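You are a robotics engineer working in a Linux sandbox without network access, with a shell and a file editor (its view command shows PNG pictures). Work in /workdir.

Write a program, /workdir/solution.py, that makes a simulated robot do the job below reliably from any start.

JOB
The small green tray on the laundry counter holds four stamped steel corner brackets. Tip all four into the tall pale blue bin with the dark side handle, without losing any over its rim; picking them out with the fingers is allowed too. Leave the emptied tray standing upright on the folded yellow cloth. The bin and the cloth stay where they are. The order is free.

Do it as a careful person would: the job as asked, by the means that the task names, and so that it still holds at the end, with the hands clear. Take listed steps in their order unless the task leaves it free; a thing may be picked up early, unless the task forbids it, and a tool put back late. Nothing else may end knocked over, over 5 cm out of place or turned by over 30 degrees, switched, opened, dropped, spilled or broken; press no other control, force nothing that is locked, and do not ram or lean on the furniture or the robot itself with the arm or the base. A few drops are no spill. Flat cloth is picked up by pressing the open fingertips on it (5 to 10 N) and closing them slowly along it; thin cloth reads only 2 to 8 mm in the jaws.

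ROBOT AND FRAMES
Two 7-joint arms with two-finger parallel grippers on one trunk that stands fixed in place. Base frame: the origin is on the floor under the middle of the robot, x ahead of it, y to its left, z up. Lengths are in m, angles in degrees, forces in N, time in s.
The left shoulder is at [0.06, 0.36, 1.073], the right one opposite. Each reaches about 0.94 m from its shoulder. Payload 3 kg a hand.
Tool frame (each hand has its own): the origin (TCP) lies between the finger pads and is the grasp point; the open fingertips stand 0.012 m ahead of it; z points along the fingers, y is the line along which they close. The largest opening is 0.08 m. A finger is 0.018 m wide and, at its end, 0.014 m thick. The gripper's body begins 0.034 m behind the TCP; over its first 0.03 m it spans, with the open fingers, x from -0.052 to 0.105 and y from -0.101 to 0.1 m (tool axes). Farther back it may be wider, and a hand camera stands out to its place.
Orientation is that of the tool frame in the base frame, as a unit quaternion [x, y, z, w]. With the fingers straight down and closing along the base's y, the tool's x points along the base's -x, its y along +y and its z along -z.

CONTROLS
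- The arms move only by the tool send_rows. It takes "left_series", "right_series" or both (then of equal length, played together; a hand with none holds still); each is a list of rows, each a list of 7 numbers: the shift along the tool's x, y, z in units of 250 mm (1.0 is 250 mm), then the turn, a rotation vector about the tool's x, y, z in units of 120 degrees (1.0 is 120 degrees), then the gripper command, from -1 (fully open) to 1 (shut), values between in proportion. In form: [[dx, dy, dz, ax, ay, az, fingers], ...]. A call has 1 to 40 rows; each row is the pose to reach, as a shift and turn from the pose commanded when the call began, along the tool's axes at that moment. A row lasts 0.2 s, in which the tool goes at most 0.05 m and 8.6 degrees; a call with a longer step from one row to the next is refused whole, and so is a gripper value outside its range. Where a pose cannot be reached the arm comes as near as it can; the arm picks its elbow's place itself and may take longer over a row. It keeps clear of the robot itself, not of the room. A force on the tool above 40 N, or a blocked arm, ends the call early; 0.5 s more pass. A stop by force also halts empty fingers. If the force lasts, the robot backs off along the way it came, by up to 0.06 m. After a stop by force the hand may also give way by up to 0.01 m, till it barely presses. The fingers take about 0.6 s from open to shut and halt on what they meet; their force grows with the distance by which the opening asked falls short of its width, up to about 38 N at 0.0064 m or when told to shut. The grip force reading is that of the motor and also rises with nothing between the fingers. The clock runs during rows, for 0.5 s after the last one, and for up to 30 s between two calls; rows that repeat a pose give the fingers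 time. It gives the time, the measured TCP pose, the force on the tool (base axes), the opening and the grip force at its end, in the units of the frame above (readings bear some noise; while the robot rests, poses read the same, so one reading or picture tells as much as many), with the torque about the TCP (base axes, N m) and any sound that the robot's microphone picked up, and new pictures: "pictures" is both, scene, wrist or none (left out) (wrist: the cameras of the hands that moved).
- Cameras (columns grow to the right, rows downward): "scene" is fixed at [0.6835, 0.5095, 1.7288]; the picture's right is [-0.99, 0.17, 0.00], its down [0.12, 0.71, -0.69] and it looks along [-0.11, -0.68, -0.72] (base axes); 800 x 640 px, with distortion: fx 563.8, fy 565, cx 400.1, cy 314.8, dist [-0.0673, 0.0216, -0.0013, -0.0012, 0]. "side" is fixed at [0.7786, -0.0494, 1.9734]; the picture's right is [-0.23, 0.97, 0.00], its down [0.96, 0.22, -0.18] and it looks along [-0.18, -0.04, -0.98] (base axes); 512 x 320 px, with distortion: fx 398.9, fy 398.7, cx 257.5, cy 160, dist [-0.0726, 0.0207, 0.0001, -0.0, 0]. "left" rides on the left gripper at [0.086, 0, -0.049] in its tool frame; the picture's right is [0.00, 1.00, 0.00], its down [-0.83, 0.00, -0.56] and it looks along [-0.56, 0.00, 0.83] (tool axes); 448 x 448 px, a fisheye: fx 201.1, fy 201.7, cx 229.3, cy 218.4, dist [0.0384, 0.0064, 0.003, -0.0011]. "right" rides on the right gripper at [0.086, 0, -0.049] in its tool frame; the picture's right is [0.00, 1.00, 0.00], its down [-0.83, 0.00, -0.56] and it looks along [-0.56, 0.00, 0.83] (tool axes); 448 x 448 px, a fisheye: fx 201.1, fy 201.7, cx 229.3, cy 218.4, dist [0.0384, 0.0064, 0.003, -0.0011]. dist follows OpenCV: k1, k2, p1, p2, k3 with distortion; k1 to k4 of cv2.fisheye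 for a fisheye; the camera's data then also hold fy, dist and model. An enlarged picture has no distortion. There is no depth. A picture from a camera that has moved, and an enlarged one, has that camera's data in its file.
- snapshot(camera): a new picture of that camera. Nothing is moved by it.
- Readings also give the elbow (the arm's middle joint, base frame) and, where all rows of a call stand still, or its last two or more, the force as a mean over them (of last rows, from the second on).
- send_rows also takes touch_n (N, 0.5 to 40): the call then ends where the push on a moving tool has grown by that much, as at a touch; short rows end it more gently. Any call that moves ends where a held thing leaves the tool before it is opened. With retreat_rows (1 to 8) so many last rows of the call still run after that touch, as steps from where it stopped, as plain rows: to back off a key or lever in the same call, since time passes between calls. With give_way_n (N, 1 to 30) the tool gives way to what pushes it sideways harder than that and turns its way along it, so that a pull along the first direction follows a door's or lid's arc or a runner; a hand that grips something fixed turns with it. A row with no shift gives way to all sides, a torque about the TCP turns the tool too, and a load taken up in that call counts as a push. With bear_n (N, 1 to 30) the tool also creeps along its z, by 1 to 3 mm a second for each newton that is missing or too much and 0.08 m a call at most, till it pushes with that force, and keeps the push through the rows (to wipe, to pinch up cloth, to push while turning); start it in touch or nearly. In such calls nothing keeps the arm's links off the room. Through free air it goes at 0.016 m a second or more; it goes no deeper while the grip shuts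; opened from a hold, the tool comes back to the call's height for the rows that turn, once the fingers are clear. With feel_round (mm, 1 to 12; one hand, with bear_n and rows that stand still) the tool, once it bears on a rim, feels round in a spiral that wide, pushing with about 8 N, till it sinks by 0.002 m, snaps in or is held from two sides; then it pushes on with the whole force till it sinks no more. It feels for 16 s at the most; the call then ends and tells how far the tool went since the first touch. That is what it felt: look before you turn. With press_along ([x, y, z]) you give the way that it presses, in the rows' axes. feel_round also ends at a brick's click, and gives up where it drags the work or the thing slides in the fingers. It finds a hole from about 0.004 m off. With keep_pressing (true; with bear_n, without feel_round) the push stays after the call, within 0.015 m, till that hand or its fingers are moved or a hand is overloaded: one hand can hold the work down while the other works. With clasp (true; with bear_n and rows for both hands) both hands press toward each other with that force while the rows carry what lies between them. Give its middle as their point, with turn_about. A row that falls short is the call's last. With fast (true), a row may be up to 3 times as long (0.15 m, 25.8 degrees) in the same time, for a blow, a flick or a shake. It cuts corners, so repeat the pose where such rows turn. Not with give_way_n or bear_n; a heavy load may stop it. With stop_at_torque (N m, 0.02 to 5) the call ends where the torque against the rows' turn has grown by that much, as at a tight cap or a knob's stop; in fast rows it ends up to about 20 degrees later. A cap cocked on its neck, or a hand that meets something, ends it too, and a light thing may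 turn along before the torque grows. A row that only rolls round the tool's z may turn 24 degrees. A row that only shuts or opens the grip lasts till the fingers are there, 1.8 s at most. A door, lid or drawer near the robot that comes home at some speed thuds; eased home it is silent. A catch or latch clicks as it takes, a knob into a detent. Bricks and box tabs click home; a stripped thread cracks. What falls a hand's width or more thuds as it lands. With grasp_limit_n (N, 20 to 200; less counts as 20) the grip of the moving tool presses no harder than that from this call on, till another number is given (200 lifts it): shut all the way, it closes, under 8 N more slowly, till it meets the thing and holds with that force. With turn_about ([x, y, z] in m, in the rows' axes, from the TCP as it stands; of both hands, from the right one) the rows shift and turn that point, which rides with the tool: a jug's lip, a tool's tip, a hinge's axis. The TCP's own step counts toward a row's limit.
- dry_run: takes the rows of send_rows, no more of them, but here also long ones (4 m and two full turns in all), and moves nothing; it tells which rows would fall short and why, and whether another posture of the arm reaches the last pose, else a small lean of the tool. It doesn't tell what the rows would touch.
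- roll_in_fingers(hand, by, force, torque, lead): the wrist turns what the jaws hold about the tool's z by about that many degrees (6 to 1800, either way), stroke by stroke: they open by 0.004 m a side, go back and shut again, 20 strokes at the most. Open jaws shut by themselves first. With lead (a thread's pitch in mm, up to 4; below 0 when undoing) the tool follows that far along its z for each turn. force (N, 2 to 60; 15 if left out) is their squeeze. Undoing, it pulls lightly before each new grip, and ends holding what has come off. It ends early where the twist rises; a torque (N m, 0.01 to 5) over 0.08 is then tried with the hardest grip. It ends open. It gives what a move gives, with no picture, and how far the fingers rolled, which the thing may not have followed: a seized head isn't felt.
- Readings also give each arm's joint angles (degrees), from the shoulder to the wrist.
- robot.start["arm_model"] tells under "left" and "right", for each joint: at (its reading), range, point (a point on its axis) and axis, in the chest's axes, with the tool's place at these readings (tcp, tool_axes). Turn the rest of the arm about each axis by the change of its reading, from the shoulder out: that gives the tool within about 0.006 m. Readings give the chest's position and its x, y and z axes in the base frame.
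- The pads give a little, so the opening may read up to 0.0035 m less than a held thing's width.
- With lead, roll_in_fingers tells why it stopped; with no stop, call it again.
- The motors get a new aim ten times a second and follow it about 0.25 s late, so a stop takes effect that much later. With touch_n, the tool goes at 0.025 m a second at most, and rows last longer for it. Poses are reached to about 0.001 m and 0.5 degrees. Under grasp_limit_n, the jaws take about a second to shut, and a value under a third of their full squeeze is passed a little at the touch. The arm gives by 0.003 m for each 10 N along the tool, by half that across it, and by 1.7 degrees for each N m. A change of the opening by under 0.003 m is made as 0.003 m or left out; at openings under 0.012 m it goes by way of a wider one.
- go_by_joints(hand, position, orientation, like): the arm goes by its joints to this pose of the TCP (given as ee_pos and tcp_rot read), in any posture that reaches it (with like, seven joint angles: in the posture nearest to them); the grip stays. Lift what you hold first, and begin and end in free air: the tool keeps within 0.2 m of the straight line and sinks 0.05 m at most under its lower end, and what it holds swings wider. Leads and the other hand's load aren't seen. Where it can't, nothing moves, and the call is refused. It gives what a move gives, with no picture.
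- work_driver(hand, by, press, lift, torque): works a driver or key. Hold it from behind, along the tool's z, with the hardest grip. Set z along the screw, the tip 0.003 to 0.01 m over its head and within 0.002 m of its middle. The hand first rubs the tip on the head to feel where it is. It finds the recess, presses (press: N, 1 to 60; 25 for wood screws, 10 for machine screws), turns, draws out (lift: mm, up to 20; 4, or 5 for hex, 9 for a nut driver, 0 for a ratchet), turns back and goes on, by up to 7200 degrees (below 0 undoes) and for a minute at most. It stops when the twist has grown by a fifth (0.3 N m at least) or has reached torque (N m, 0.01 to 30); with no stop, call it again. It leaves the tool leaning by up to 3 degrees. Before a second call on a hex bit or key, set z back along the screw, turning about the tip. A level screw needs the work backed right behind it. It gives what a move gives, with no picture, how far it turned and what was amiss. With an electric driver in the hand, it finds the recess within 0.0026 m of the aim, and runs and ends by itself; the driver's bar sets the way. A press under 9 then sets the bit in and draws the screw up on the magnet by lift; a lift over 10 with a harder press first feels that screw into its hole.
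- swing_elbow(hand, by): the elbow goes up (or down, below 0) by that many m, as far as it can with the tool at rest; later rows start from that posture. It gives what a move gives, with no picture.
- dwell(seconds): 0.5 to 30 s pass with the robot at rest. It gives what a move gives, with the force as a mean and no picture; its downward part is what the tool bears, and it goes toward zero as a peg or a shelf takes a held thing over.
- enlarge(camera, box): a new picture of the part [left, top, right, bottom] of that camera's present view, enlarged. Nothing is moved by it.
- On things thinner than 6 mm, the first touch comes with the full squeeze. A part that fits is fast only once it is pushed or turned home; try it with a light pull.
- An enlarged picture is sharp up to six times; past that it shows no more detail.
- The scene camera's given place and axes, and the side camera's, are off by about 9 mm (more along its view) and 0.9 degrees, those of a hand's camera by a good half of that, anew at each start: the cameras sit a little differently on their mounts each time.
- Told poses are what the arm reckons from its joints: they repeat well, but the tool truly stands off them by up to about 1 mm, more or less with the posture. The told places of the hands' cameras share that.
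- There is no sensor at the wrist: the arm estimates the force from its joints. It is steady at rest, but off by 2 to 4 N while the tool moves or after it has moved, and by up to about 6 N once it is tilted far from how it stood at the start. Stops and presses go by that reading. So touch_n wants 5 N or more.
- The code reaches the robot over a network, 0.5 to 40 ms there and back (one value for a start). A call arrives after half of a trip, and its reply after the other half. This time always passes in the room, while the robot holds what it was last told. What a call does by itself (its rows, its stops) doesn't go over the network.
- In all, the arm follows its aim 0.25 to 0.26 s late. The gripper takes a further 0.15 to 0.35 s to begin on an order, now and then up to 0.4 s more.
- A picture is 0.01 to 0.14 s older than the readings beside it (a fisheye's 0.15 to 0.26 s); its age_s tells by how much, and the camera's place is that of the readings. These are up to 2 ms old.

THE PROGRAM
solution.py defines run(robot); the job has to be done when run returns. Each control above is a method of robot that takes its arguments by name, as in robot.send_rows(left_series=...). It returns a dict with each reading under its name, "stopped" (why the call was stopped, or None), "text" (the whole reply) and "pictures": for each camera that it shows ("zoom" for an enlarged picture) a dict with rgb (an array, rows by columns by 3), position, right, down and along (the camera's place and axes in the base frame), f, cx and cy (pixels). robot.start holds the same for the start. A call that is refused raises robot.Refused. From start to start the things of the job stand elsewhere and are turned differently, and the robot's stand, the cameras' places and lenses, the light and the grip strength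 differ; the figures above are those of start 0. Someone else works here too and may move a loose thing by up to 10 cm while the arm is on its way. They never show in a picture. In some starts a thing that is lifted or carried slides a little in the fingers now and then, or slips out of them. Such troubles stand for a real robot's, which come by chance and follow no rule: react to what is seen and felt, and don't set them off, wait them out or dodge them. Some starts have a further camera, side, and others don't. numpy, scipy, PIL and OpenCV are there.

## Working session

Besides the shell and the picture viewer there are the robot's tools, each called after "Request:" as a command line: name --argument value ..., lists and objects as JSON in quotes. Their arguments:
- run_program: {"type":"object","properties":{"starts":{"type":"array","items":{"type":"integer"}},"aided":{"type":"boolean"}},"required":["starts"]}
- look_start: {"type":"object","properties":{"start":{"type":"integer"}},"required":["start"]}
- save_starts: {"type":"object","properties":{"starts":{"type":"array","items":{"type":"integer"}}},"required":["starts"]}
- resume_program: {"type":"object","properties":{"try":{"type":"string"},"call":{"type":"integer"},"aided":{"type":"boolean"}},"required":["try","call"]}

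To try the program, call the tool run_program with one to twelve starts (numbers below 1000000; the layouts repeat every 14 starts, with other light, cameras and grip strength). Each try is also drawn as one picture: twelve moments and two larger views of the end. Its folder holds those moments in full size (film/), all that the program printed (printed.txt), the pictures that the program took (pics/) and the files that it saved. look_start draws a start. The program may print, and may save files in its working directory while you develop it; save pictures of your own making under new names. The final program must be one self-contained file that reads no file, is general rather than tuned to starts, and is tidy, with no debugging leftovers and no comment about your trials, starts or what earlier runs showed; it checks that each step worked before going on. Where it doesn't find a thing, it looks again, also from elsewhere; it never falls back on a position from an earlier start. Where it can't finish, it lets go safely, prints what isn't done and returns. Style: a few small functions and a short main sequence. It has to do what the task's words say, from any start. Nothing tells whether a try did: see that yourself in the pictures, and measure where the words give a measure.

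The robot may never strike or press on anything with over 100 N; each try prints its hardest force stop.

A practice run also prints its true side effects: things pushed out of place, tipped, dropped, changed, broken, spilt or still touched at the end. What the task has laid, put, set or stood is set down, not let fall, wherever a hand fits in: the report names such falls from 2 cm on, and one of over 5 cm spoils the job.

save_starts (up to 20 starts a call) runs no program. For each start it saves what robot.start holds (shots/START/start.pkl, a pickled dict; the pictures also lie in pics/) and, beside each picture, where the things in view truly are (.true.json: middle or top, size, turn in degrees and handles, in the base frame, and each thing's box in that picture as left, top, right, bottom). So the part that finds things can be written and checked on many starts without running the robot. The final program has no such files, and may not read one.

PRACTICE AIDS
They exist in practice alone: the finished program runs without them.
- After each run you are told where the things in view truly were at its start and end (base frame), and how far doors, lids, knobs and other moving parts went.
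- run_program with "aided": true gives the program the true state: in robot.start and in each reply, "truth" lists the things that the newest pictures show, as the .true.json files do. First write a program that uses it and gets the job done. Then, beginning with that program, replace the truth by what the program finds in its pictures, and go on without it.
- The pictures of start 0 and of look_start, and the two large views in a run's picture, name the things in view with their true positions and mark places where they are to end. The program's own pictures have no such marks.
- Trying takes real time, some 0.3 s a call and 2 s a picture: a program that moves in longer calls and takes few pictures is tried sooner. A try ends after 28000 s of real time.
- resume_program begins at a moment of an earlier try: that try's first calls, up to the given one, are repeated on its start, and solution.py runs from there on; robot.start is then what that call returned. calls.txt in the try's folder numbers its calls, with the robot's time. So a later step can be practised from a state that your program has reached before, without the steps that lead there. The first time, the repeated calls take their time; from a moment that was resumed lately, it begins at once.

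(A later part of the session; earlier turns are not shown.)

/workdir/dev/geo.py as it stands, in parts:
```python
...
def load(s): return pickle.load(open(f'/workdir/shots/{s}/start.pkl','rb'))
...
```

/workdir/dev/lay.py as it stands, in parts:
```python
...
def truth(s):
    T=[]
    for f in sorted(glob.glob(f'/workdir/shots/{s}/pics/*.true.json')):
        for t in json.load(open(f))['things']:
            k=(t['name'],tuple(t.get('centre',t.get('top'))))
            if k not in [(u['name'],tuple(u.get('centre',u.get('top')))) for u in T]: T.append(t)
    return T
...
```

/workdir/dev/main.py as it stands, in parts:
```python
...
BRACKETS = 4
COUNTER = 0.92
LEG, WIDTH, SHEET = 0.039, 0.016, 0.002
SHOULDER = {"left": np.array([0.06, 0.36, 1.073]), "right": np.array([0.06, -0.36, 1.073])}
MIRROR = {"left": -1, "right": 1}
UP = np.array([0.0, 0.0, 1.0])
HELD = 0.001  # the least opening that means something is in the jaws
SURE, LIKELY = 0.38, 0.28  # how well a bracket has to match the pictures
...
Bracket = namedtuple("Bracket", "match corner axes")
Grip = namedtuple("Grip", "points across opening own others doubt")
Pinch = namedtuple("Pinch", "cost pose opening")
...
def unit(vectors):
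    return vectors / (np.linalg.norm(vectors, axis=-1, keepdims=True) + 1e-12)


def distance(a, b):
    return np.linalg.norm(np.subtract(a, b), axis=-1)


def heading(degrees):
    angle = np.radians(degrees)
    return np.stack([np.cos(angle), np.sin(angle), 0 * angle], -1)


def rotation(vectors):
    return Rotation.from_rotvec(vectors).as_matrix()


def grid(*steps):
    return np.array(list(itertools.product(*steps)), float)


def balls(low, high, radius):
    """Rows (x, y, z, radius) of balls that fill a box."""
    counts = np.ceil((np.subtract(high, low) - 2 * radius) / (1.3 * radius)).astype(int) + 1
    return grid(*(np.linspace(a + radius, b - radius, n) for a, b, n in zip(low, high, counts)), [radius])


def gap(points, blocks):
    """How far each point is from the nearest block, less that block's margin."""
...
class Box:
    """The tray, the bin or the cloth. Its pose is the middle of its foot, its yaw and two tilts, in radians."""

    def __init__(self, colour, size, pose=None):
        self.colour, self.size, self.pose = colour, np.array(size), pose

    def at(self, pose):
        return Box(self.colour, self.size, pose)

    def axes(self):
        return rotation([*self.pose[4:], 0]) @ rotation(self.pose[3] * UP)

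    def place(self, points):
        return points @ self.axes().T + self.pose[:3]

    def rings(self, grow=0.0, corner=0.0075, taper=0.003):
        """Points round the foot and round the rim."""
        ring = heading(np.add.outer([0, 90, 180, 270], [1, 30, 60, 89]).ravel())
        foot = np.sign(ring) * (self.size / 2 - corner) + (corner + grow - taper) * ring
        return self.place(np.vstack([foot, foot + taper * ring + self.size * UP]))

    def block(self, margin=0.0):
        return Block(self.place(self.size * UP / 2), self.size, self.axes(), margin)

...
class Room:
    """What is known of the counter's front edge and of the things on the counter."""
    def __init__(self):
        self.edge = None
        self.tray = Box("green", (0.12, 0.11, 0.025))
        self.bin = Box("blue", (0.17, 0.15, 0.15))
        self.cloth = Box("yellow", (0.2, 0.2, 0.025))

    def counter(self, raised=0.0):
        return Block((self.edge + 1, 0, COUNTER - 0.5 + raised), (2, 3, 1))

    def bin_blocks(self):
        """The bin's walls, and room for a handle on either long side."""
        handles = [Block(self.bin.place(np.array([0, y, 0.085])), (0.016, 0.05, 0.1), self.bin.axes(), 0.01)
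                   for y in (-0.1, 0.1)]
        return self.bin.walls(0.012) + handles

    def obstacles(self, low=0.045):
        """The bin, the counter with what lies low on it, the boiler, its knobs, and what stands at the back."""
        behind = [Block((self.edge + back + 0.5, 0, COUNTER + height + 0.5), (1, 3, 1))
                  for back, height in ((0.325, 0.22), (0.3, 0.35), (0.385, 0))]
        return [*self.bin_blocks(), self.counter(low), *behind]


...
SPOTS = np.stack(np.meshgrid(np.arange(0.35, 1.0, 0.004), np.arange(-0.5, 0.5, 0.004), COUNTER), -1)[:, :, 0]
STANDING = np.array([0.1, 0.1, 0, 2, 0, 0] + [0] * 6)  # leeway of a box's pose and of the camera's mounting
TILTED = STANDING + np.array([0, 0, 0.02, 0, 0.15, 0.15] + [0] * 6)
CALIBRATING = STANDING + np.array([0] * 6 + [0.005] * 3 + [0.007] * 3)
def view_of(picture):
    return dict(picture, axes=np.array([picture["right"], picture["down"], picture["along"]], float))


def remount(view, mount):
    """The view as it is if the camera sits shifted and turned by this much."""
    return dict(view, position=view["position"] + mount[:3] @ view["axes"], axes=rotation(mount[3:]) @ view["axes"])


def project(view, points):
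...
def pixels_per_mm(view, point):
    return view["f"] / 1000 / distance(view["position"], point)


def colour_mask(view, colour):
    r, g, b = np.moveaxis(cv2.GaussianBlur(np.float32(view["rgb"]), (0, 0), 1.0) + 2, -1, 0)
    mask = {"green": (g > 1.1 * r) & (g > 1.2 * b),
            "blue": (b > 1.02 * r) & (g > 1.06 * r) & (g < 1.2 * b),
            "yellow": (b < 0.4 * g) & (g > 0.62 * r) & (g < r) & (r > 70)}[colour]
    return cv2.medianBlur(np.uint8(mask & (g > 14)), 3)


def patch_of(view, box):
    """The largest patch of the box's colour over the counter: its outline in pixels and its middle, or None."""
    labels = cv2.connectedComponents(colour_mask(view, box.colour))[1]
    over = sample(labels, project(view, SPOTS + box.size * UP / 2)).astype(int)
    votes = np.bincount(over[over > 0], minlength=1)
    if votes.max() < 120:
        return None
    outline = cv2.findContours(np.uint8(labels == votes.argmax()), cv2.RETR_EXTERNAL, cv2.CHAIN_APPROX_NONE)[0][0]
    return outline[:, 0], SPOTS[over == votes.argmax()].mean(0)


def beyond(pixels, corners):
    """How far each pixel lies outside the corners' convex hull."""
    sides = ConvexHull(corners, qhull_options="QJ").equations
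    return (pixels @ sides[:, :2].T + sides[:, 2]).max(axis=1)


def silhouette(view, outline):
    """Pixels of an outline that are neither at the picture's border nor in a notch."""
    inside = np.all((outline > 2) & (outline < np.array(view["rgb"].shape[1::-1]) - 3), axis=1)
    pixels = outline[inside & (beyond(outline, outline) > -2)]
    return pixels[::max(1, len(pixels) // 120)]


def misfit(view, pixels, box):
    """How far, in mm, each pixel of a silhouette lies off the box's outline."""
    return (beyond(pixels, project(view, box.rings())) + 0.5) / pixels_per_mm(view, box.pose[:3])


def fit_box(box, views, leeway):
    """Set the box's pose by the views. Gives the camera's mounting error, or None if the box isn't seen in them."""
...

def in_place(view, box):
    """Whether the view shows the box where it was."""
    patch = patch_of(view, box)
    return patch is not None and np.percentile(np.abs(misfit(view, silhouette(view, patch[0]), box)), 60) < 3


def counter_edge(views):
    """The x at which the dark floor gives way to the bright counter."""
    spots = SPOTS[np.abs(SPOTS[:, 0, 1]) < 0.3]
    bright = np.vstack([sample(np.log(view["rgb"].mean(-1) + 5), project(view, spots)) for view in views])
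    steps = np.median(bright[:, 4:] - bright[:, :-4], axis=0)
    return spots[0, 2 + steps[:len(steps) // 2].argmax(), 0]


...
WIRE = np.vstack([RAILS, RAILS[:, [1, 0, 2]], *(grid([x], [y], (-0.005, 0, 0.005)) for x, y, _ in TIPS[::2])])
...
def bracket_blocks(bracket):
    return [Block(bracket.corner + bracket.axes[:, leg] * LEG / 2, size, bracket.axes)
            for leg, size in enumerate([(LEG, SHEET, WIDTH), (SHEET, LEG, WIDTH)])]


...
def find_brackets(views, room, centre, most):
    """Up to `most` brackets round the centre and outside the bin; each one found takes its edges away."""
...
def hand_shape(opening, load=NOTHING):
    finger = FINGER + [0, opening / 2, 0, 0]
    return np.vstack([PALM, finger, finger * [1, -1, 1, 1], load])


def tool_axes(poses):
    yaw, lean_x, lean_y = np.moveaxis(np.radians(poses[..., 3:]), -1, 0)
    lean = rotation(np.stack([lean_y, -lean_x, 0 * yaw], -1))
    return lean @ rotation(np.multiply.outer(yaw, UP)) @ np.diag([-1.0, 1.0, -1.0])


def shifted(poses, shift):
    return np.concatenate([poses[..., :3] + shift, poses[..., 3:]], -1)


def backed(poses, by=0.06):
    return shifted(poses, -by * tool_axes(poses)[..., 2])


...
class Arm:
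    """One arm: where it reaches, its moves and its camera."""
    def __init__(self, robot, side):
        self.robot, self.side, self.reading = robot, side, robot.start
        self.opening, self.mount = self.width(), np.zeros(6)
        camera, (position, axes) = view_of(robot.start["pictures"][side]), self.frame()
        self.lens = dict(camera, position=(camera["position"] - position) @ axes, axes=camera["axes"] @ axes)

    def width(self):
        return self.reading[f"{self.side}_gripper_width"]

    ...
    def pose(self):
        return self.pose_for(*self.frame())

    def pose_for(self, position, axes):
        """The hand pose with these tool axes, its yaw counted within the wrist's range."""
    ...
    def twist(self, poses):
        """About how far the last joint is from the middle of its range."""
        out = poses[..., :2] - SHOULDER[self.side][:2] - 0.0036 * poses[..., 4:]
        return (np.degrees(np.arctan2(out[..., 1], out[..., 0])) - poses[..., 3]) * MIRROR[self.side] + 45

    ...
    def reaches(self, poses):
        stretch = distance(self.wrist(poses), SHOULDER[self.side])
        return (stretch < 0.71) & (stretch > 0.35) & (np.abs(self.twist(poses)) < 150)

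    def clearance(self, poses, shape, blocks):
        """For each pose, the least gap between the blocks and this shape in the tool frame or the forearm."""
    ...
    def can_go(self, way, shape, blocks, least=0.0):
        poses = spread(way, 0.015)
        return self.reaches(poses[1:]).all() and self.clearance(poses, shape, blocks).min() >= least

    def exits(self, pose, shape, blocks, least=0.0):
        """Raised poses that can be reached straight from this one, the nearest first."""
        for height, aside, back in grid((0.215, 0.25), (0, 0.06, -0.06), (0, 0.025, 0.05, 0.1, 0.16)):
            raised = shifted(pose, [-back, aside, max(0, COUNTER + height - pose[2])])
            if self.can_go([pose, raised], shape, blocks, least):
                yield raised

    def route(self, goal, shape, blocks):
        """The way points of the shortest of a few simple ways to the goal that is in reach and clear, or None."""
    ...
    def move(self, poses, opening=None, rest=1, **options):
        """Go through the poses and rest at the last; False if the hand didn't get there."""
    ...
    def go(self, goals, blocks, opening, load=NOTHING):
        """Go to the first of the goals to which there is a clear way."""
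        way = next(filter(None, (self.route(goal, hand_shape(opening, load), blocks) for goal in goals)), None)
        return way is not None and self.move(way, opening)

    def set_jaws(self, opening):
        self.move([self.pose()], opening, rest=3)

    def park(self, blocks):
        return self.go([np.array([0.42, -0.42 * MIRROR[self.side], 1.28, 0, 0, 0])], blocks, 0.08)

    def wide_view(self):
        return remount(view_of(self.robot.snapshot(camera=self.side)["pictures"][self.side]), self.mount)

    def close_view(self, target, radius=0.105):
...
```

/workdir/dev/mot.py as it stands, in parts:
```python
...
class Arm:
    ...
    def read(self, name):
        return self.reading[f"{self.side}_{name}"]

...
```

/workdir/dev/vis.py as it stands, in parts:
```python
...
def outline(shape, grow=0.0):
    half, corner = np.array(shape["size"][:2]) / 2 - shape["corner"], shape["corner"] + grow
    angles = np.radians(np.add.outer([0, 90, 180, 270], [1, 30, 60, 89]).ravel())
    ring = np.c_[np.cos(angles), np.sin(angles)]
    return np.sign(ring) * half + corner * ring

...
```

View /workdir/dev/v.png

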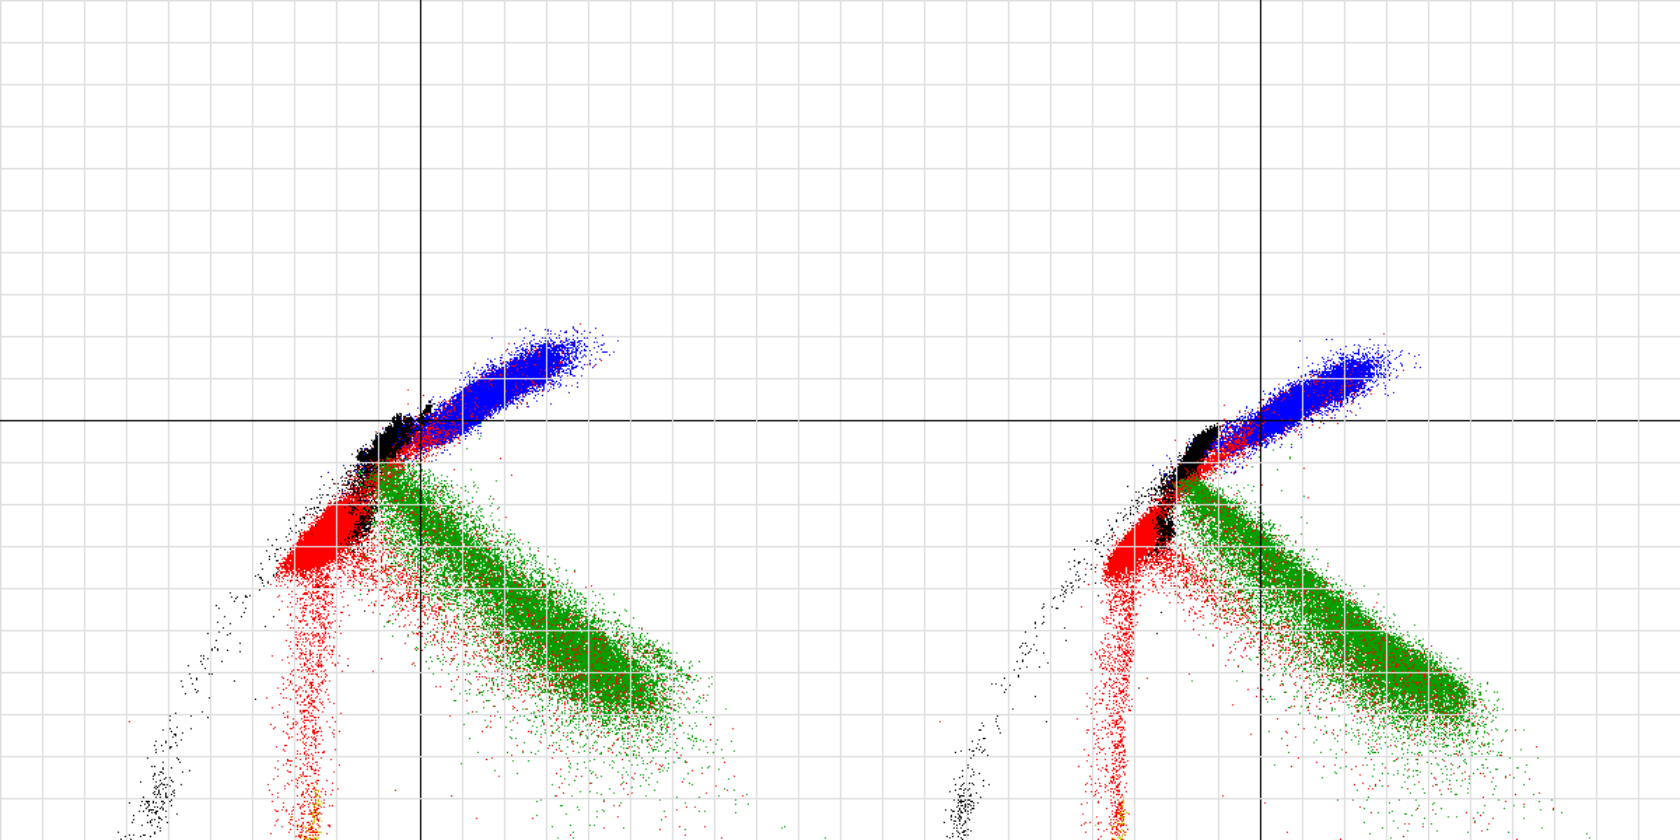

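```bash
cd /workdir/dev; python - <<'E'
s=open('main.py').read()
s=s.replace('''    """The tray, the bin or the cloth. Its pose is the middle of its foot, its yaw and two tilts, in radians."""

    def __init__(self, colour, size, pose=None):
        self.colour, self.size, self.pose = colour, np.array(size), pose

    def at(self, pose):
        return Box(self.colour, self.size, pose)
''','''    """The tray, the bin or the cloth. Its pose is the middle of its foot, its yaw and two tilts, in radians.

    Up to the height `pale` its colour may be lost in the counter's glow.
    """

    def __init__(self, colour, size, pale=0.0, pose=None):
        self.colour, self.size, self.pale, self.pose = colour, np.array(size), pale, pose

    def at(self, pose):
        return Box(self.colour, self.size, self.pale, pose)
''')
s=s.replace('''    def rings(self, grow=0.0, corner=0.0075, taper=0.003):
        """Points round the foot and round the rim."""''','''    def rings(self, grow=0.0, lowest=0.0, corner=0.0075, taper=0.003):
        """Points round the foot, or the given lowest level, and round the rim."""''')
s=s.replace('''np.vstack([foot, foot + taper * ring''','''np.vstack([foot + lowest * UP, foot + taper * ring''')
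s=s.replace('''Box("blue", (0.17, 0.15, 0.15))''','''Box("blue", (0.17, 0.15, 0.15), pale=0.07)''')
s=s.replace('''    return (beyond(pixels, project(view, box.rings())) + 0.5) / pixels_per_mm(view, box.pose[:3])''','''    whole, upper = (beyond(pixels, project(view, box.rings(lowest=z))) + 0.5 for z in (0, box.pale))
    return (np.maximum(whole, 0) + np.minimum(upper, 0)) / pixels_per_mm(view, box.place(box.size * UP / 2))''')
open('main.py','w').write(s)
E
python t6.py; cat > t9.py <<'E'
from main import *; from data import *; from lay import get,truth
np.set_printoptions(precision=0,suppress=True,linewidth=200)
def err(box,t,k='centre',per=180): return np.r_[(box.pose[:2]-t[k][:2])*1000,(np.degrees(box.pose[3])-t.get('yaw',6)+per/2)%per-per/2] if box.pose is not None else None
for s in range(1000,1028):
    st=pickle.load(open(f'/workdir/shots/{s}/start.pkl','rb')); T=truth(s); room=Room()
    V=[view_of(st['pictures'][c]) for c in ('right',)]
    for b in (room.tray,room.bin,room.cloth): fit_box(b,V,STANDING)
    print(s%14,'%.3f'%counter_edge(V),err(room.tray,get(T,'ready tray')[0]),err(room.bin,get(T,'dehumidifier tank','top')[0],'top'),err(room.cloth,get(T,'microfibre cloth')[0],per=90))
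E
python t9.py
```

```text
14 tray [ 0.1  1.1 -0.   0.4  0.   0. ] 0.7s edge 0.482 0.486
   tilted [-0.1  1.1  0.3  0.4 -0.2  1. ]
   bin raw True [-12.3   6.1   0.    2.3   0.    0. ] [-15.   -3.9   0. ] False
   bin cal True [0.2 0.5 0.  1.9 0.  0. ] [-12.5  -2.1   0. ] True
   bin above True [ 5.7 -1.3  0.   0.2  0.   0. ] [-2.6  0.   1.4] True
   bin both True [ 5.6 -1.1  0.   0.9  0.   0. ] [-8.8 -3.4  0. ] True
   cloth True [-5.8 -1.4  0.   8.1  0.   0. ]
17 tray [ 0.3 -0.9 -0.  -0.5  0.   0. ] 0.8s edge 0.490 0.490
   tilted [ 0.3 -1.  -0.  -0.5 -0.3 -0.1]
   bin raw True [-0.3 -1.5  0.   9.3  0.   0. ] [-6.7 -1.6  0. ] False
   bin cal True [ 3.3 -4.7  0.   5.8  0.   0. ] [-4.8 -1.3  0.1] False
   bin above True [ 3.6 -0.2  0.  -0.1  0.   0. ] [-2.3 -0.   1. ] True
   bin both True [ 3.1 -0.5  0.   0.   0.   0. ] [-6.7 -1.8  0. ] True
   cloth True [-2.2 -4.3  0.   8.   0.   0. ]
19 tray [ 0.3 -0.8 -0.  -0.1  0.   0. ] 0.8s edge 0.490 0.486
   tilted [ 0.3 -0.9  0.  -0.2 -0.3 -0.1]
   bin raw True [1.  6.5 0.  0.3 0.  0. ] [-4.4 -1.2  0. ] False
   bin cal True [-1.8 -1.2  0.   0.3  0.   0. ] [-4.6 -1.2  0. ] True
   bin above True [ 1.6 -2.6  0.  -0.2  0.   0. ] [-1.7  0.   1.4] True
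   bin both True [ 0.9 -2.4  0.  -0.4  0.   0. ] [-4.8 -1.6  0. ] True
   cloth True [-3.8 -3.1  0.   8.5  0.   0. ]
20 tray [ 1.7 -0.2 -0.   0.1  0.   0. ] 0.8s edge 0.490 0.490
   tilted [ 1.5 -0.3  0.2  0.  -0.4  0.5]
   bin raw True [-6.9 -0.   0.  -6.4  0.   0. ] [-12.   -2.9   0. ] False
   bin cal True [ 3.7 -3.   0.  -1.6  0.   0. ] [-5.1 -1.2  0. ] True
   bin above True [ 2.9 -1.4  0.  -0.2  0.   0. ] [-2.5 -0.1  0. ] True
   bin both True [ 3.  -1.8  0.  -0.3  0.   0. ] [-5.9 -1.   0.1] True
   cloth True [-1.8 -3.   0.   8.6  0.   0. ]
21 tray [-0.2  0.5 -0.  -0.3  0.   0. ] 0.7s edge 0.486 0.486
   tilted [-0.2  0.5 -0.1 -0.3 -0.1 -0.4]
   bin raw True [ 10.2 -12.    0.   -4.5   0.    0. ] [-4.2 -0.2  0.3] False
   bin cal True [ 2.  -0.   0.  -8.1  0.   0. ] [-6.1 -0.3  0.7] False
   bin above True [ 2.9  0.3  0.  -0.5  0.   0. ] [-2.9  0.   0.7] True
   bin both True [ 2.6  0.3  0.  -1.2  0.   0. ] [-7.1 -1.9  0. ] True
   cloth True [-4.2 -6.1  0.   8.   0.   0. ]
22 tray [ 0.2  0.5 -0.   0.   0.   0. ] 0.8s edge 0.498 0.490
   tilted [ 0.1  0.4 -0.   0.  -0.3  0. ]
   bin raw True [ 5.1 -8.9  0.  -1.4  0.   0. ] [-5.1 -1.3  0. ] False
   bin cal True [-2.3 -2.2  0.  -1.1  0.   0. ] [-3.7 -0.7  0. ] True
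   bin above True [ 3.1 -0.7  0.   0.5  0.   0. ] [-2.7  0.   0.6] True
   bin both True [ 2.2 -1.1  0.  -0.1  0.   0. ] [-3.8 -1.8  0. ] True
   cloth True [-2.5 -4.4  0.   7.8  0.   0. ]
6 0.486 [11. -4. -1.] [ 2. -8.  2.] [ 6. -6.  1.]
7 0.478 [-14.  -6.  -0.] [-11.  -4.   8.] [-8. -6.  1.]
8 0.478 [-5.  7. -1.] [-5.  2. -0.] [-5.  4.  2.]
9 0.494 [ 8. -6.  1.] [ 5. -6.  1.] [  5. -12.   2.]
10 0.478 [-9. -2.  1.] [-15.  -4.  -2.] [-11. -11.   2.]
11 0.482 [-4. -1.  1.] [-1. -2.  1.] [-8. -1.  2.]
12 0.490 None None [ -2. -11.   2.]
13 0.474 [-11.  -9.   1.] [-30.  -6.  -6.] [-14. -15.   2.]
0 0.478 None [-18.   0.   4.] [-12. -12.   2.]
1 0.474 [-6. -2. -1.] [-6. -1.  3.] [-15.  -4.   3.]
2 0.486 None [-12.  -2.  -2.] [ -9. -13.   2.]
3 0.486 [-4. -6.  0.] [-7. -4. -3.] [ -8. -12.   2.]
4 0.478 [ 29. -26.   0.] [-12.  -1.   1.] [-12.  -7.   2.]
5 0.498 [ -0. -17.  89.] [ 9.  8. -4.] [ 3. -7.  2.]
6 0.482 [ 8. -3. -1.] [ 12. -12.   1.] [-3. -7.  3.]
7 0.470 [-12. -10.  -1.] [-20. -11.  -5.] [-15. -18.   2.]
8 0.490 [ 37. -19.   2.] [ 3. -1.  1.] [-2. -3.  2.]
9 0.490 [ 9. -7.  2.] [ 5. -5.  1.] [ 4. -4.  2.]
10 0.490 [ 7. -1.  1.] [ 2. -4.  2.] [ 3. -6.  3.]
11 0.490 [  6. -10.  -1.] [ 4. -6. -0.] [  0. -15.   3.]
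12 0.474 [-28.  34.  -1.] [ -4. -15.   1.] [-9. -7.  2.]
13 0.478 [-10.   2.  -1.] [-13.  -1.  -0.] [-13.  -2.   2.]
0 0.482 None [-6. -0. -2.] [-6. -7.  2.]
1 0.478 [ 0.  3. -2.] [-5.  2.  3.] [-6.  3.  2.]
2 0.486 [-1.  1. -0.] [ 5. -5.  1.] [-5. -4.  2.]
3 0.482 [-7. -9. -0.] [ -3. -10.  -2.] [-10. -11.   2.]
4 0.474 [ 26. -28.  -0.] [-20.  -3.   4.] [-10. -11.   2.]
5 0.490 [ 8. -1. -3.] [ 5. -4. -1.] [ 7. -8.  2.]
```

```bash
cd /workdir/dev; python - <<'E'
s=open('main.py').read()
s=s.replace('''    labels = cv2.connectedComponents(colour_mask(view, box.colour))[1]
''','''    mask = colour_mask(view, box.colour)
    labels = mask * cv2.connectedComponents(cv2.dilate(mask, np.ones((7, 7))))[1]
''')
s=s.replace('''    outline = cv2.findContours(np.uint8(labels == votes.argmax()), cv2.RETR_EXTERNAL, cv2.CHAIN_APPROX_NONE)[0][0]
    return outline[:, 0], SPOTS''','''    outlines = cv2.findContours(np.uint8(labels == votes.argmax()), cv2.RETR_EXTERNAL, cv2.CHAIN_APPROX_NONE)[0]
    return np.vstack(outlines)[:, 0], SPOTS''')
s=s.replace('''def in_place(view, box):
    """Whether the view shows the box where it was."""
    patch = patch_of(view, box)
    return patch is not None and np.percentile(np.abs(misfit(view, silhouette(view, patch[0]), box)), 60) < 3
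''','''def in_place(view, box, within):
    """Whether the view shows the box within so many mm of where it was."""
    patch = patch_of(view, box)
    pixels = silhouette(view, patch[0]) if patch else []
    return len(pixels) > 20 and np.percentile(np.abs(misfit(view, pixels, box)), 70) < within
''')
s=s.replace("self.opening, self.mount = self.width(), np.zeros(6)","self.opening, self.mount, self.calibrated = self.width(), np.zeros(6), False")
s+='''

# Looking


class Stuck(Exception):
    """The job can't go on."""


def lookouts(arm):
    """High poses from which the hand's camera sees the whole work place."""
    return [np.array([x, y * MIRROR[arm.side], 1.27, 0, lean, 0])
            for x, y, lean in ((0.52, -0.08, 10), (0.58, -0.32, 10), (0.66, -0.15, 0), (0.45, -0.2, 20))]


def view_poses(arm, target, turn, slant):
    """Hand poses that look down on the target from one side, the best first."""
    out = target - SHOULDER[arm.side]
    bearing = np.degrees(np.arctan2(out[1], out[0])) / 2
    options = grid((0, 8, 16, 24, -12, -24), (0.24, 0.2, 0.28), (0, 12, 24, 36), (1, 0.6, 1.6))
    for extra, height, lean, share in options[np.argsort(np.abs(options - [0, 0.24, 0, 1]) @ [1, 200, 0.3, 25])]:
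        if lean - 30 <= slant + extra - 34 <= lean + 2:
            yaw = bearing + share * turn
            pose = np.r_[0, 0, 0, yaw, lean * heading(yaw)[:2]]
            eye = target + height * (UP - np.tan(np.radians(slant + extra)) * heading(yaw))
            yield eye, shifted(pose, eye - tool_axes(pose) @ arm.lens["position"])


def look_at(arm, room, target):
    """Close views of the target from three sides, where the bin doesn't hide it."""
    views = []
    for turn, slant in ((-45, 26), (0, 6), (45, 26)):
        poses = (pose for eye, pose in view_poses(arm, target, turn, slant)
                 if gap(np.linspace(target + 0.03 * UP, eye), [room.bin.block()]).min() > 0.01)
        if arm.go(poses, room.obstacles(), 0.08):
            views.append(arm.close_view(target))
    return views


def look_at_tray(arm, room):
    """Find the tray afresh and give the close views of it. An arm's first ones also calibrate its camera."""
    for lookout in [None, *lookouts(arm)]:
        if lookout is not None:
            arm.go([lookout], room.obstacles(), 0.08)
        patch = patch_of(arm.wide_view(), room.tray)
        views = look_at(arm, room, patch[1]) if patch else []
        mount = fit_box(room.tray, views, TILTED if arm.calibrated else CALIBRATING) if len(views) > 1 else None
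        if mount is not None and distance(room.tray.pose[:2], patch[1][:2]) < 0.035:
            arm.mount, arm.calibrated = arm.mount + mount, True
            return [remount(view, mount) for view in views]
    raise Stuck("the tray can't be found")


def survey(arm):
    """Find the counter's edge, the bin, the cloth and the tray."""
    room, views = Room(), []
    for lookout in lookouts(arm):
        arm.move([lookout], 0.08)
        views.append(arm.wide_view())
        if len(views) > 1 and all(fit_box(box, views, STANDING) is not None for box in (room.bin, room.cloth)):
            break
    else:
        raise Stuck("the bin or the cloth can't be found")
    room.edge = counter_edge(views)
    look_at_tray(arm, room)
    views = [remount(view, arm.mount) for view in views]
    room.edge = counter_edge(views)
    for box in (room.bin, room.cloth):
        fit_box(box, views, STANDING)
    return room


# Pinching. A tweak shifts a pinch along the tool's axes, then turns it about them

TWEAKS = grid([0], (0, -0.003, 0.003), (0, -0.004, -0.007), (0, -12, 12), np.arange(-36, 37, 12), (0, -15, 15))
TWEAK_COSTS = np.array([0, 200, 350, 0.15, 0.02, 0.1])
SQUARE_TWEAKS = TWEAKS[(TWEAKS[:, [2, 3, 5]] == 0).all(1)]
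ROOMY, CRAMPED = 0.004, -0.002  # the gap round the open fingers that is wanted, and the least that is tried


def pinch_poses(arm, grip, tweaks, misses):
    """The poses in reach for a grip from about above, with what speaks against each, the best first."""
    along = unit(grip.across[2] * grip.across - UP)
    square = np.stack([np.cross(grip.across, along), grip.across, along], -1)
    axes = np.vstack([square * flip @ rotation(np.radians(tweaks[:, 3:])) for flip in (1, (-1, -1, 1))])
    tweaks = np.tile(tweaks, (2, 1))
    poses = np.vstack([arm.pose_for(point + (axes @ tweaks[:, :3, None])[..., 0], axes) for point in grip.points])
    costs = (np.tile(np.abs(tweaks) @ TWEAK_COSTS, len(grip.points)) + distance(poses[:, 4:], 0) / 15
             + np.abs(arm.twist(poses) - 30) / 100 + grip.doubt)
    for miss in misses:
        costs += 3 * (distance(poses[:, :3], miss[:3]) < 0.012) * (np.abs(np.sin(np.radians(poses[:, 3] - miss[3]))) < 0.4)
    order = np.argsort(np.where(arm.reaches(poses) & arm.reaches(backed(poses)), costs, np.inf))[:3000]
    return poses[order], costs[order]


def best_pinch(arm, room, grips, tweaks, misses, suits):
    """The best pinch that has room for the fingers, nothing else between them, a way to it, and that suits."""
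    best = Pinch(np.inf, None, None)
    for grip in grips:
        shape = hand_shape(grip.opening)
        between = balls((-0.009, -grip.opening / 2, -0.009), (0.009, grip.opening / 2, 0.012), 0.004)
        ranked = pinch_poses(arm, grip, tweaks, misses)
        for poses, costs in zip(*(np.array_split(column, len(column) // 100 + 1) for column in ranked)):
            if not len(costs) or costs[0] >= best.cost:
                break
            gaps = np.minimum(arm.clearance(poses, shape[shape[:, 2] > -0.08], grip.own + grip.others),
                              arm.clearance(poses, between, grip.others))
            costs = np.where(gaps > CRAMPED, costs + 1000 * np.maximum(ROOMY - gaps, 0), np.inf)
            for k in np.argsort(costs):
                pinch = Pinch(costs[k], poses[k], grip.opening)
                if pinch.cost >= best.cost:
                    break
                if (arm.can_go([backed(pinch.pose), pinch.pose], shape, room.obstacles(low=-0.004)) and suits(pinch)
                        and arm.route(backed(pinch.pose), shape, room.obstacles())):
                    best = pinch
    return best if best.cost < np.inf else None


def bracket_grips(room, brackets, misses):
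    """Each bracket can be pinched across its width, or by the faces of either leg."""
    shares = np.linspace(0.1, 0.85, 7)[:, None]
    for bracket in brackets:
        others = [room.counter(), room.cloth.block(), *room.tray.walls()]
        others += [block for other in brackets if other is not bracket for block in bracket_blocks(other)]
        legs = [bracket.corner + shares * LEG * axis for axis in bracket.axes.T[:2]]
        doubt = 40 * max(0, SURE - trust(bracket, misses))
        for points, axis, thickness in ((np.vstack(legs), 2, WIDTH), (legs[0][3:], 1, SHEET), (legs[1][3:], 0, SHEET)):
            if abs(bracket.axes[2, axis]) < 0.75:
                yield Grip(points, bracket.axes[:, axis], thickness + 0.014, bracket_blocks(bracket), others, doubt)


def trust(bracket, misses):
    middle = bracket.corner + bracket.axes @ WIRE.mean(0)
    return bracket.match - 0.04 * sum(distance(miss[:3], middle) < 0.03 for miss in misses)


def tray_grips(room, brackets):
    """The tray can be pinched near the middle of each wall."""
    tray, walls = room.tray, room.tray.walls()
    others = [room.counter(), room.cloth.block(), *(block for bracket in brackets for block in bracket_blocks(bracket))]
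    for k, wall in enumerate(walls[:4]):
        across, along, up = tray.axes().T[[k % 2, 1 - k % 2, 2]]
        points = wall.centre + 0.007 * up + np.outer((0, -0.012, 0.012), along)
        yield Grip(points, across, 0.018, [wall], others + walls[:k] + walls[k + 1:], 0)


def take(arm, room, pinch):
    """Go over the place, check that the tray hasn't been moved, go down gently and close; True if something is held."""
    hover = backed(pinch.pose)
    if not arm.go([hover], room.obstacles(), pinch.opening):
        return False
    if not tray_stayed(arm, room):
        return False
    if not arm.move([pinch.pose], touch_n=8):
        arm.move([backed(arm.pose(), 0.003)])
    if distance(arm.pose()[:3], pinch.pose[:3]) < 0.009:
        arm.set_jaws(0)
        if arm.width() > HELD:
            return True
        arm.set_jaws(pinch.opening)
    arm.move([hover])
    return False


def tray_stayed(arm, room):
    """False if the tray is near the hand and not where it was."""
    return distance(arm.pose()[:2], room.tray.pose[:2]) > 0.1 or in_place(arm.wide_view(), room.tray, 4)


def set_down(arm, height):
    """Lower what the hand holds till it stands, which is expected with the hand at that height; let go and rise."""
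    for _ in range(3):
        pose = arm.pose()
        arm.move([shifted(pose, (height - 0.008 - pose[2]) * UP)], touch_n=6)
        if arm.pose()[2] < height + 0.008:
            break
    arm.set_jaws(arm.width() + 0.014)
    arm.move([backed(arm.pose())])


# The tray


def move_tray(arm, room, brackets, goal, lift, misses):
    """Pinch the tray by a wall and stand it on the goal, lifted so far above it on the way."""
    tray = room.tray
    level = rotation([*-tray.pose[4:], 0])
    blocks = room.obstacles(low=-0.004) + [room.cloth.block(0.003)] * int(lift == 0)

    def way_of(pose):
        end = arm.pose_for(goal + level @ (pose[:3] - tray.pose[:3]), level @ tool_axes(pose))
        return [np.r_[pose[:2], max(end[2] + lift, pose[2]), end[3:]], shifted(end, lift * UP), end, backed(end)]

    def suits(pinch):
        body = tray.place(grid(*(np.linspace(-s / 2, s / 2, 7) for s in tray.size[:2]), [0.012]))
        load = np.insert((body - pinch.pose[:3]) @ tool_axes(pinch.pose), 3, 0.004, axis=1)
        way, shape = [pinch.pose, *way_of(pinch.pose)], hand_shape(pinch.opening, load)
        return arm.can_go(way, shape, blocks, min(0, arm.clearance(pinch.pose[None], load, blocks)[0] - 0.001))

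    pinch = best_pinch(arm, room, tray_grips(room, brackets), SQUARE_TWEAKS, misses, suits)
    if pinch is None:
        return False
    if not take(arm, room, pinch):
        misses.append(pinch.pose)
        return True
    *carry, end, _ = way_of(arm.pose())
    if arm.move(carry) or arm.width() > HELD:
        set_down(arm, end[2])
    else:
        arm.move([backed(arm.pose())])
    return True


def elbow_room(arm, room, spots):
    """How far the tray would stand from the counter's edge, the limit of the arm's reach, the bin and the cloth."""
    return np.min([spots[..., 0] - room.edge, 0.85 - distance(spots[..., :2], SHOULDER[arm.side][:2]),
                   gap(spots + 0.05 * UP, room.bin_blocks()), 4 * (gap(spots, [room.cloth.block()]) - 0.055)], axis=0)


def make_room(arm, room):
    """Slide the tray to where there is room to work in it, unless it has nearly that much already."""
    spots, misses = SPOTS.reshape(-1, 3), []
    spots = spots[(gap(spots, [room.bin.block()]) > 0) & (spots[:, 1] > room.bin.pose[1]) & (spots[:, 1] < room.cloth.pose[1])]
    for _ in range(3):
        here = room.tray.pose[:3]
        goal = spots[np.argmax(elbow_room(arm, room, spots) - 0.1 * distance(spots, here))]
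        if elbow_room(arm, room, goal) < elbow_room(arm, room, here) + 0.03:
            return
        brackets = find_brackets(look_at_tray(arm, room), room, here, BRACKETS)
        if not move_tray(arm, room, brackets, goal, 0, misses):
            return
        look_at_tray(arm, room)


def stand_tray_on_cloth(arm, room):
    misses = []
    for _ in range(8):
        look_at_tray(arm, room)
        fit_box(room.cloth, [arm.wide_view()], STANDING)
        top = room.cloth.pose[:3] + 0.021 * UP
        if distance(room.tray.pose[:3], top) < 0.025 and distance(room.tray.pose[4:], 0) < 0.15:
            return
        if not move_tray(arm, room, [], top, 0.022, misses):
            break
    raise Stuck("the tray can't be stood on the cloth")


# The brackets

BRACKET_LOAD = np.array([[0, 0, 0.005, 0.042]])


def search_spots(room, near):
    """Places that cover the counter round the tray, those next to the given point first."""
    spots = np.r_[room.tray.pose[:2], COUNTER] + 0.13 * grid(range(-2, 3), range(-3, 4), [0])
    spots[:, 0] = np.maximum(spots[:, 0], room.edge + 0.05)
    spots = np.unique(spots[(distance(spots, room.tray.pose[:3]) > 0.05) & (distance(spots[:, :2], near[:2]) < 0.3)
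                            & (spots[:, 0] < room.edge + 0.4) & (gap(spots + 0.05 * UP, [room.bin.block()]) > 0)], axis=0)
    return spots[np.argsort(distance(spots, near))]


def next_pinch(arm, room, remaining, near, misses):
    """The best pinch on a bracket in the tray or, unless that one is sure, on the counter round the given point."""
    views = look_at_tray(arm, room)
    spots, pinches = [room.tray.pose[:3], *search_spots(room, near)], []
    for spot in spots:
        views = views or look_at(arm, room, spot)
        brackets = find_brackets(views, room, spot, remaining) if len(views) > 1 else []
        pinch = best_pinch(arm, room, bracket_grips(room, brackets, misses), TWEAKS, misses, lambda _: True)
        pinches, views = pinches + [pinch] * (pinch is not None), None
        if pinch and max(trust(bracket, misses) for bracket in brackets) >= SURE:
            break
    return min(pinches, key=lambda pinch: pinch.cost, default=None)


def drop_ways(arm, room):
    """Pairs of poses over the bin and in its mouth, leaning back as far as what hangs over the bin demands."""
    shape, rim = hand_shape(WIDTH + 0.02, BRACKET_LOAD), room.bin.place(room.bin.size * UP)
    for height, lean, back in grid((0, 0.02, 0.04), (0, 12, 24, 36), (0, 0.015)):
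        mouth = np.r_[rim + [-back, 0, height], 0, lean, 0]
        over = shifted(mouth, [-np.tan(np.radians(lean)) * (0.065 - height) / 2, 0, 0.065 - height])
        if arm.can_go([over, over, mouth], shape, room.obstacles()):
            yield over, mouth


def carry_to_bin(arm, room):
    """Raise the held bracket, take it over the bin and let it go inside the mouth; True if it went in."""
    shape = hand_shape(WIDTH, BRACKET_LOAD)
    raised = next(arm.exits(arm.pose(), shape, room.obstacles(low=-0.03)), None)
    if raised is not None:
        arm.move([raised], rest=0)
    for _ in range(3):
        over, mouth = next(drop_ways(arm, room), (None, None))
        if over is None or arm.width() < HELD:
            break
        if not arm.go([over], room.obstacles(), 0, BRACKET_LOAD):
            continue
        view = arm.wide_view()
        if not in_place(view, room.bin, 10):
            fit_box(room.bin, [view], STANDING)
            continue
        arm.move([mouth], touch_n=10)
        arm.set_jaws(WIDTH + 0.02)
        arm.move([over])
        return True
    return False


def empty_tray(arm, room):
    """Bring the brackets to the bin one by one; gives the number that aren't known to be in it."""
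    remaining, near, misses = BRACKETS, room.tray.pose[:3], []
    for _ in range(6 * BRACKETS):
        pinch = next_pinch(arm, room, remaining, near, misses) if remaining else None
        if pinch is None:
            break
        if not take(arm, room, pinch):
            misses.append(pinch.pose)
        elif arm.move([backed(pinch.pose, 0.03)]) and not tray_stayed(arm, room):
            misses.append(pinch.pose)
            set_down(arm, pinch.pose[2])
        elif carry_to_bin(arm, room):
            remaining -= 1
        elif arm.width() > HELD:
            raise Stuck("there is no way to the bin")
        else:
            near, misses = arm.pose()[:3], []
            arm.move([backed(arm.pose(), 0.03)])
    return remaining


def run(robot):
    left, right = Arm(robot, "left"), Arm(robot, "right")
    try:
        left.park([])
        room = survey(right)
        make_room(right, room)
        remaining = empty_tray(right, room)
        right.park(room.obstacles())
        stand_tray_on_cloth(left, room)
        left.park(room.obstacles())
        print("remaining", remaining)
    except (Stuck, robot.Refused) as trouble:
        print("Not done:", trouble)
'''
open('main.py','w').write(s)
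E
cat > t10.py <<'E'
# offline planning with a kinematic fake robot
from main import *; import main,pickle,time; from lay import get,truth
np.set_printoptions(precision=3,suppress=True,linewidth=200)
class Fake:
    def __init__(s,st): s.start=st; s.r=dict(st)
    def send_rows(s,**kw):
        side='left' if 'left_series' in kw else 'right'; row=np.array(kw[side+'_series'][-1])
        R=Rotation.from_quat(s.r[side+'_tcp_rot']); s.r=dict(s.r)
        s.r[side+'_ee_pos']=s.r[side+'_ee_pos']+R.apply(row[:3]*.25); s.r[side+'_tcp_rot']=(R*Rotation.from_rotvec(row[3:6]*120,degrees=True)).as_quat(); s.r['stopped']=None
        s.r[side+'_gripper_width']=max((1-row[6])*.04,.002)
        return s.r
def setup(s):
    st=pickle.load(open(f'/workdir/shots/{s}/start.pkl','rb')); T=truth(s); room=Room(); room.edge=.488
    t=get(T,'ready tray')[0]; b=get(T,'dehumidifier tank','top')[0]; c=get(T,'microfibre cloth')[0]
    room.tray.pose=np.r_[t['centre'][:2],.92,np.radians(t['yaw']),0,0]; room.bin.pose=np.r_[b['top'][:2],.92,np.radians(b['yaw']),0,0]; room.cloth.pose=np.r_[c['centre'][:2],.92,0.14,0,0]
    B=[]
    for x in get(T,'corner bracket'):
        e=heading(x['yaw']); B.append(Bracket(.5,np.r_[(x['centre']-.019*e)[:2],.925],np.stack([e,UP,np.cross(e,UP)],-1)))
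    f=Fake(st); return room,B,Arm(f,'left'),Arm(f,'right')
if __name__=='__main__':
  Arm.close_view=lambda s,t:s.pose(); main.tray_stayed=lambda *a:True
  for s in range(14):
    room,B,L,R=setup(s); t0=time.time()
    R.move([lookouts(R)[1]],.08); V=look_at(R,room,room.tray.pose[:3])
    spots=SPOTS.reshape(-1,3); spots = spots[(gap(spots, [room.bin.block()]) > 0) & (spots[:, 1] > room.bin.pose[1]) & (spots[:, 1] < room.cloth.pose[1])]
    here=room.tray.pose[:3].copy(); goal = spots[np.argmax(elbow_room(R, room, spots) - 0.1 * distance(spots, here))]
    mv=elbow_room(R,room,goal)>elbow_room(R,room,here)+.03
    print(s,len(V),'here',here[:2],'%.3f'%elbow_room(R,room,here),'goal',goal[:2],'%.3f'%elbow_room(R,room,goal),mv and move_tray(R,room,B,goal,0,[]),R.pose().round(2) if mv else '','%.1fs'%(time.time()-t0))
    if mv: room.tray.pose[:3]=goal; B=[b._replace(corner=b.corner+goal-here) for b in B]
    t0=time.time(); out=[]
    while B:
        p=best_pinch(R,room,bracket_grips(room,B,[]),TWEAKS,[],lambda _:True)
        if p is None: out.append(None); break
        out.append('%.1f/%.0f'%(p.cost,p.opening*1000)); B.pop(int(np.argmin([distance(b.corner,p.pose[:3]) for b in B])))
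    d=next(drop_ways(R,room),None); R.move([backed(p.pose,.03)]) if p else 0
    sh=hand_shape(WIDTH,BRACKET_LOAD); r=next(R.exits(R.pose(),sh,room.obstacles(low=-.03)),None); R.move([r])
    print('    ',out,'%.1fs'%(time.time()-t0),'drop',d and d[1],d and R.route(d[0],sh,room.obstacles()) is not None,end=' ')
    L.park([]); V=look_at(L,room,room.tray.pose[:3]); print('left',len(V),move_tray(L,room,[],room.cloth.pose[:3]+.021*UP,.022,[]),L.pose().round(2))
E
python t10.py
```

```text
0 3 here [ 0.733 -0.011] 0.092 goal [ 0.658 -0.028] 0.166 True [ 0.63  0.03  0.99 35.    0.    0.  ] 0.2s
     ['0.2/30', '0.3/30', '1.5/30', '1.5/30'] 0.4s drop [ 0.775 -0.289  1.09   0.    24.     0.   ] True left 3 True [  0.66   0.17   1.01 -55.     0.     0.  ]
1 3 here [ 0.706 -0.021] 0.120 goal [ 0.65  -0.012] 0.162 True [ 0.66 -0.07  0.99 18.    0.    0.  ] 0.1s
     ['0.3/30', '0.3/30', '1.7/30', '1.7/30'] 0.4s drop [ 0.67 -0.28  1.07  0.    0.    0.  ] True left 3 True [  0.65   0.18   1.01 -72.     0.     0.  ]
2 3 here [0.702 0.026] 0.101 goal [0.646 0.008] 0.158 True [ 0.59  0.03  0.99 82.    0.   -0.  ] 0.1s
     ['0.3/30', '0.5/16', '1.7/30', '1.7/30'] 0.4s drop [ 0.763 -0.253  1.07   0.    12.     0.   ] True left 3 True [ 0.71  0.26  1.01 -8.    0.    0.  ]
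3 3 here [ 0.558 -0.071] 0.070 goal [ 0.654 -0.028] 0.166 True [ 0.65 -0.08  0.99  1.    0.    0.  ] 0.1s
     ['0.4/16', '0.4/16', '1.8/16', '1.8/16'] 0.4s drop None None left 3 True [  0.63   0.2    1.01 -89.     0.     0.  ]
4 3 here [ 0.628 -0.065] 0.140 goal [ 0.662 -0.052] 0.174 True [ 0.63 -0.    0.99 47.   -0.   -0.  ] 0.1s
     ['0.0/30', '0.4/30', '1.4/30', '1.5/30'] 0.4s drop [ 0.616 -0.322  1.07   0.     0.     0.   ] True left 3 True [  0.72   0.21   1.01 -43.     0.     0.  ]
5 3 here [ 0.791 -0.083] 0.068 goal [ 0.65  -0.008] 0.162 True [ 0.65  0.05  0.99 -9.   11.85 -1.88] 0.3s
     ['0.5/30', '0.5/16', '1.8/30', '1.8/30'] 0.5s drop [ 0.627 -0.269  1.07   0.     0.     0.   ] True left 3 True [ 0.71  0.26  1.01 -9.    0.    0.  ]
6 3 here [0.791 0.021] 0.026 goal [0.662 0.012] 0.142 True [ 0.63  0.06  0.99 12.   11.74  2.49] 0.2s
     ['0.4/30', '0.6/16', '1.7/30', '1.8/30'] 0.5s drop [ 0.667 -0.254  1.07   0.     0.     0.   ] True left 3 True [  0.64   0.19   1.01 -78.     0.     0.  ]
7 3 here [ 0.596 -0.23 ] 0.090 goal [ 0.642 -0.04 ] 0.152 True [ 0.59 -0.02  0.99 72.    0.    0.  ] 0.1s
     ['0.3/16', '0.3/16', '1.7/16', '1.7/16'] 0.4s drop [ 0.775 -0.268  1.09   0.    24.     0.   ] True left 3 True [  0.72   0.21   1.01 -18.     0.     0.  ]
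8 3 here [0.61  0.009] 0.114 goal [0.606 0.012] 0.118 False  0.0s
     ['0.1/30', '0.4/30', '1.5/30', '1.5/30'] 0.3s drop [ 0.689 -0.218  1.07   0.     0.     0.   ] True left 3 True [  0.71   0.26   1.01 -31.     0.     0.  ]
9 3 here [ 0.766 -0.091] 0.094 goal [ 0.686 -0.04 ] 0.145 True [ 0.69  0.01  0.99 -9.   11.85 -1.88] 0.2s
     ['0.5/16', '0.5/16', '1.8/30', '1.9/16'] 0.5s drop [ 0.582 -0.278  1.07   0.     0.     0.   ] True left 3 True [ 0.71  0.21  1.01 -9.    0.    0.  ]
10 3 here [ 0.69  -0.065] 0.135 goal [ 0.674 -0.04 ] 0.155 False  0.0s
     ['0.4/30', '0.5/16', '1.8/30', '3.6/30'] 0.6s drop [ 0.587 -0.304  1.07   0.     0.     0.   ] True left 3 True [  0.71   0.21   1.01 -12.     0.     0.  ]
11 3 here [ 0.595 -0.023] 0.107 goal [0.646 0.008] 0.156 True [ 0.61  0.06  0.99 22.   -0.    0.  ] 0.1s
     ['0.6/30', '0.6/30', '1.6/30', '1.7/30'] 0.5s drop None None left 3 True [  0.65   0.18   1.01 -68.     0.     0.  ]
12 3 here [0.6   0.014] 0.112 goal [ 0.654 -0.02 ] 0.166 True [ 0.7  -0.06  0.99 34.    0.    0.  ] 0.1s
     ['0.3/30', '0.5/30', '1.5/30', '1.5/30'] 0.4s drop [ 0.688 -0.284  1.07   0.     0.     0.   ] True left 3 True [  0.65   0.17   1.01 -56.     0.     0.  ]
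13 3 here [ 0.596 -0.016] 0.108 goal [ 0.65  -0.008] 0.162 True [ 0.65 -0.07  0.99 12.    0.    0.  ] 0.1s
     ['0.4/30', '0.6/16', '1.7/30', '1.8/30'] 0.5s drop None None left 3 True [  0.64   0.19   1.01 -78.     0.     0.  ]
```

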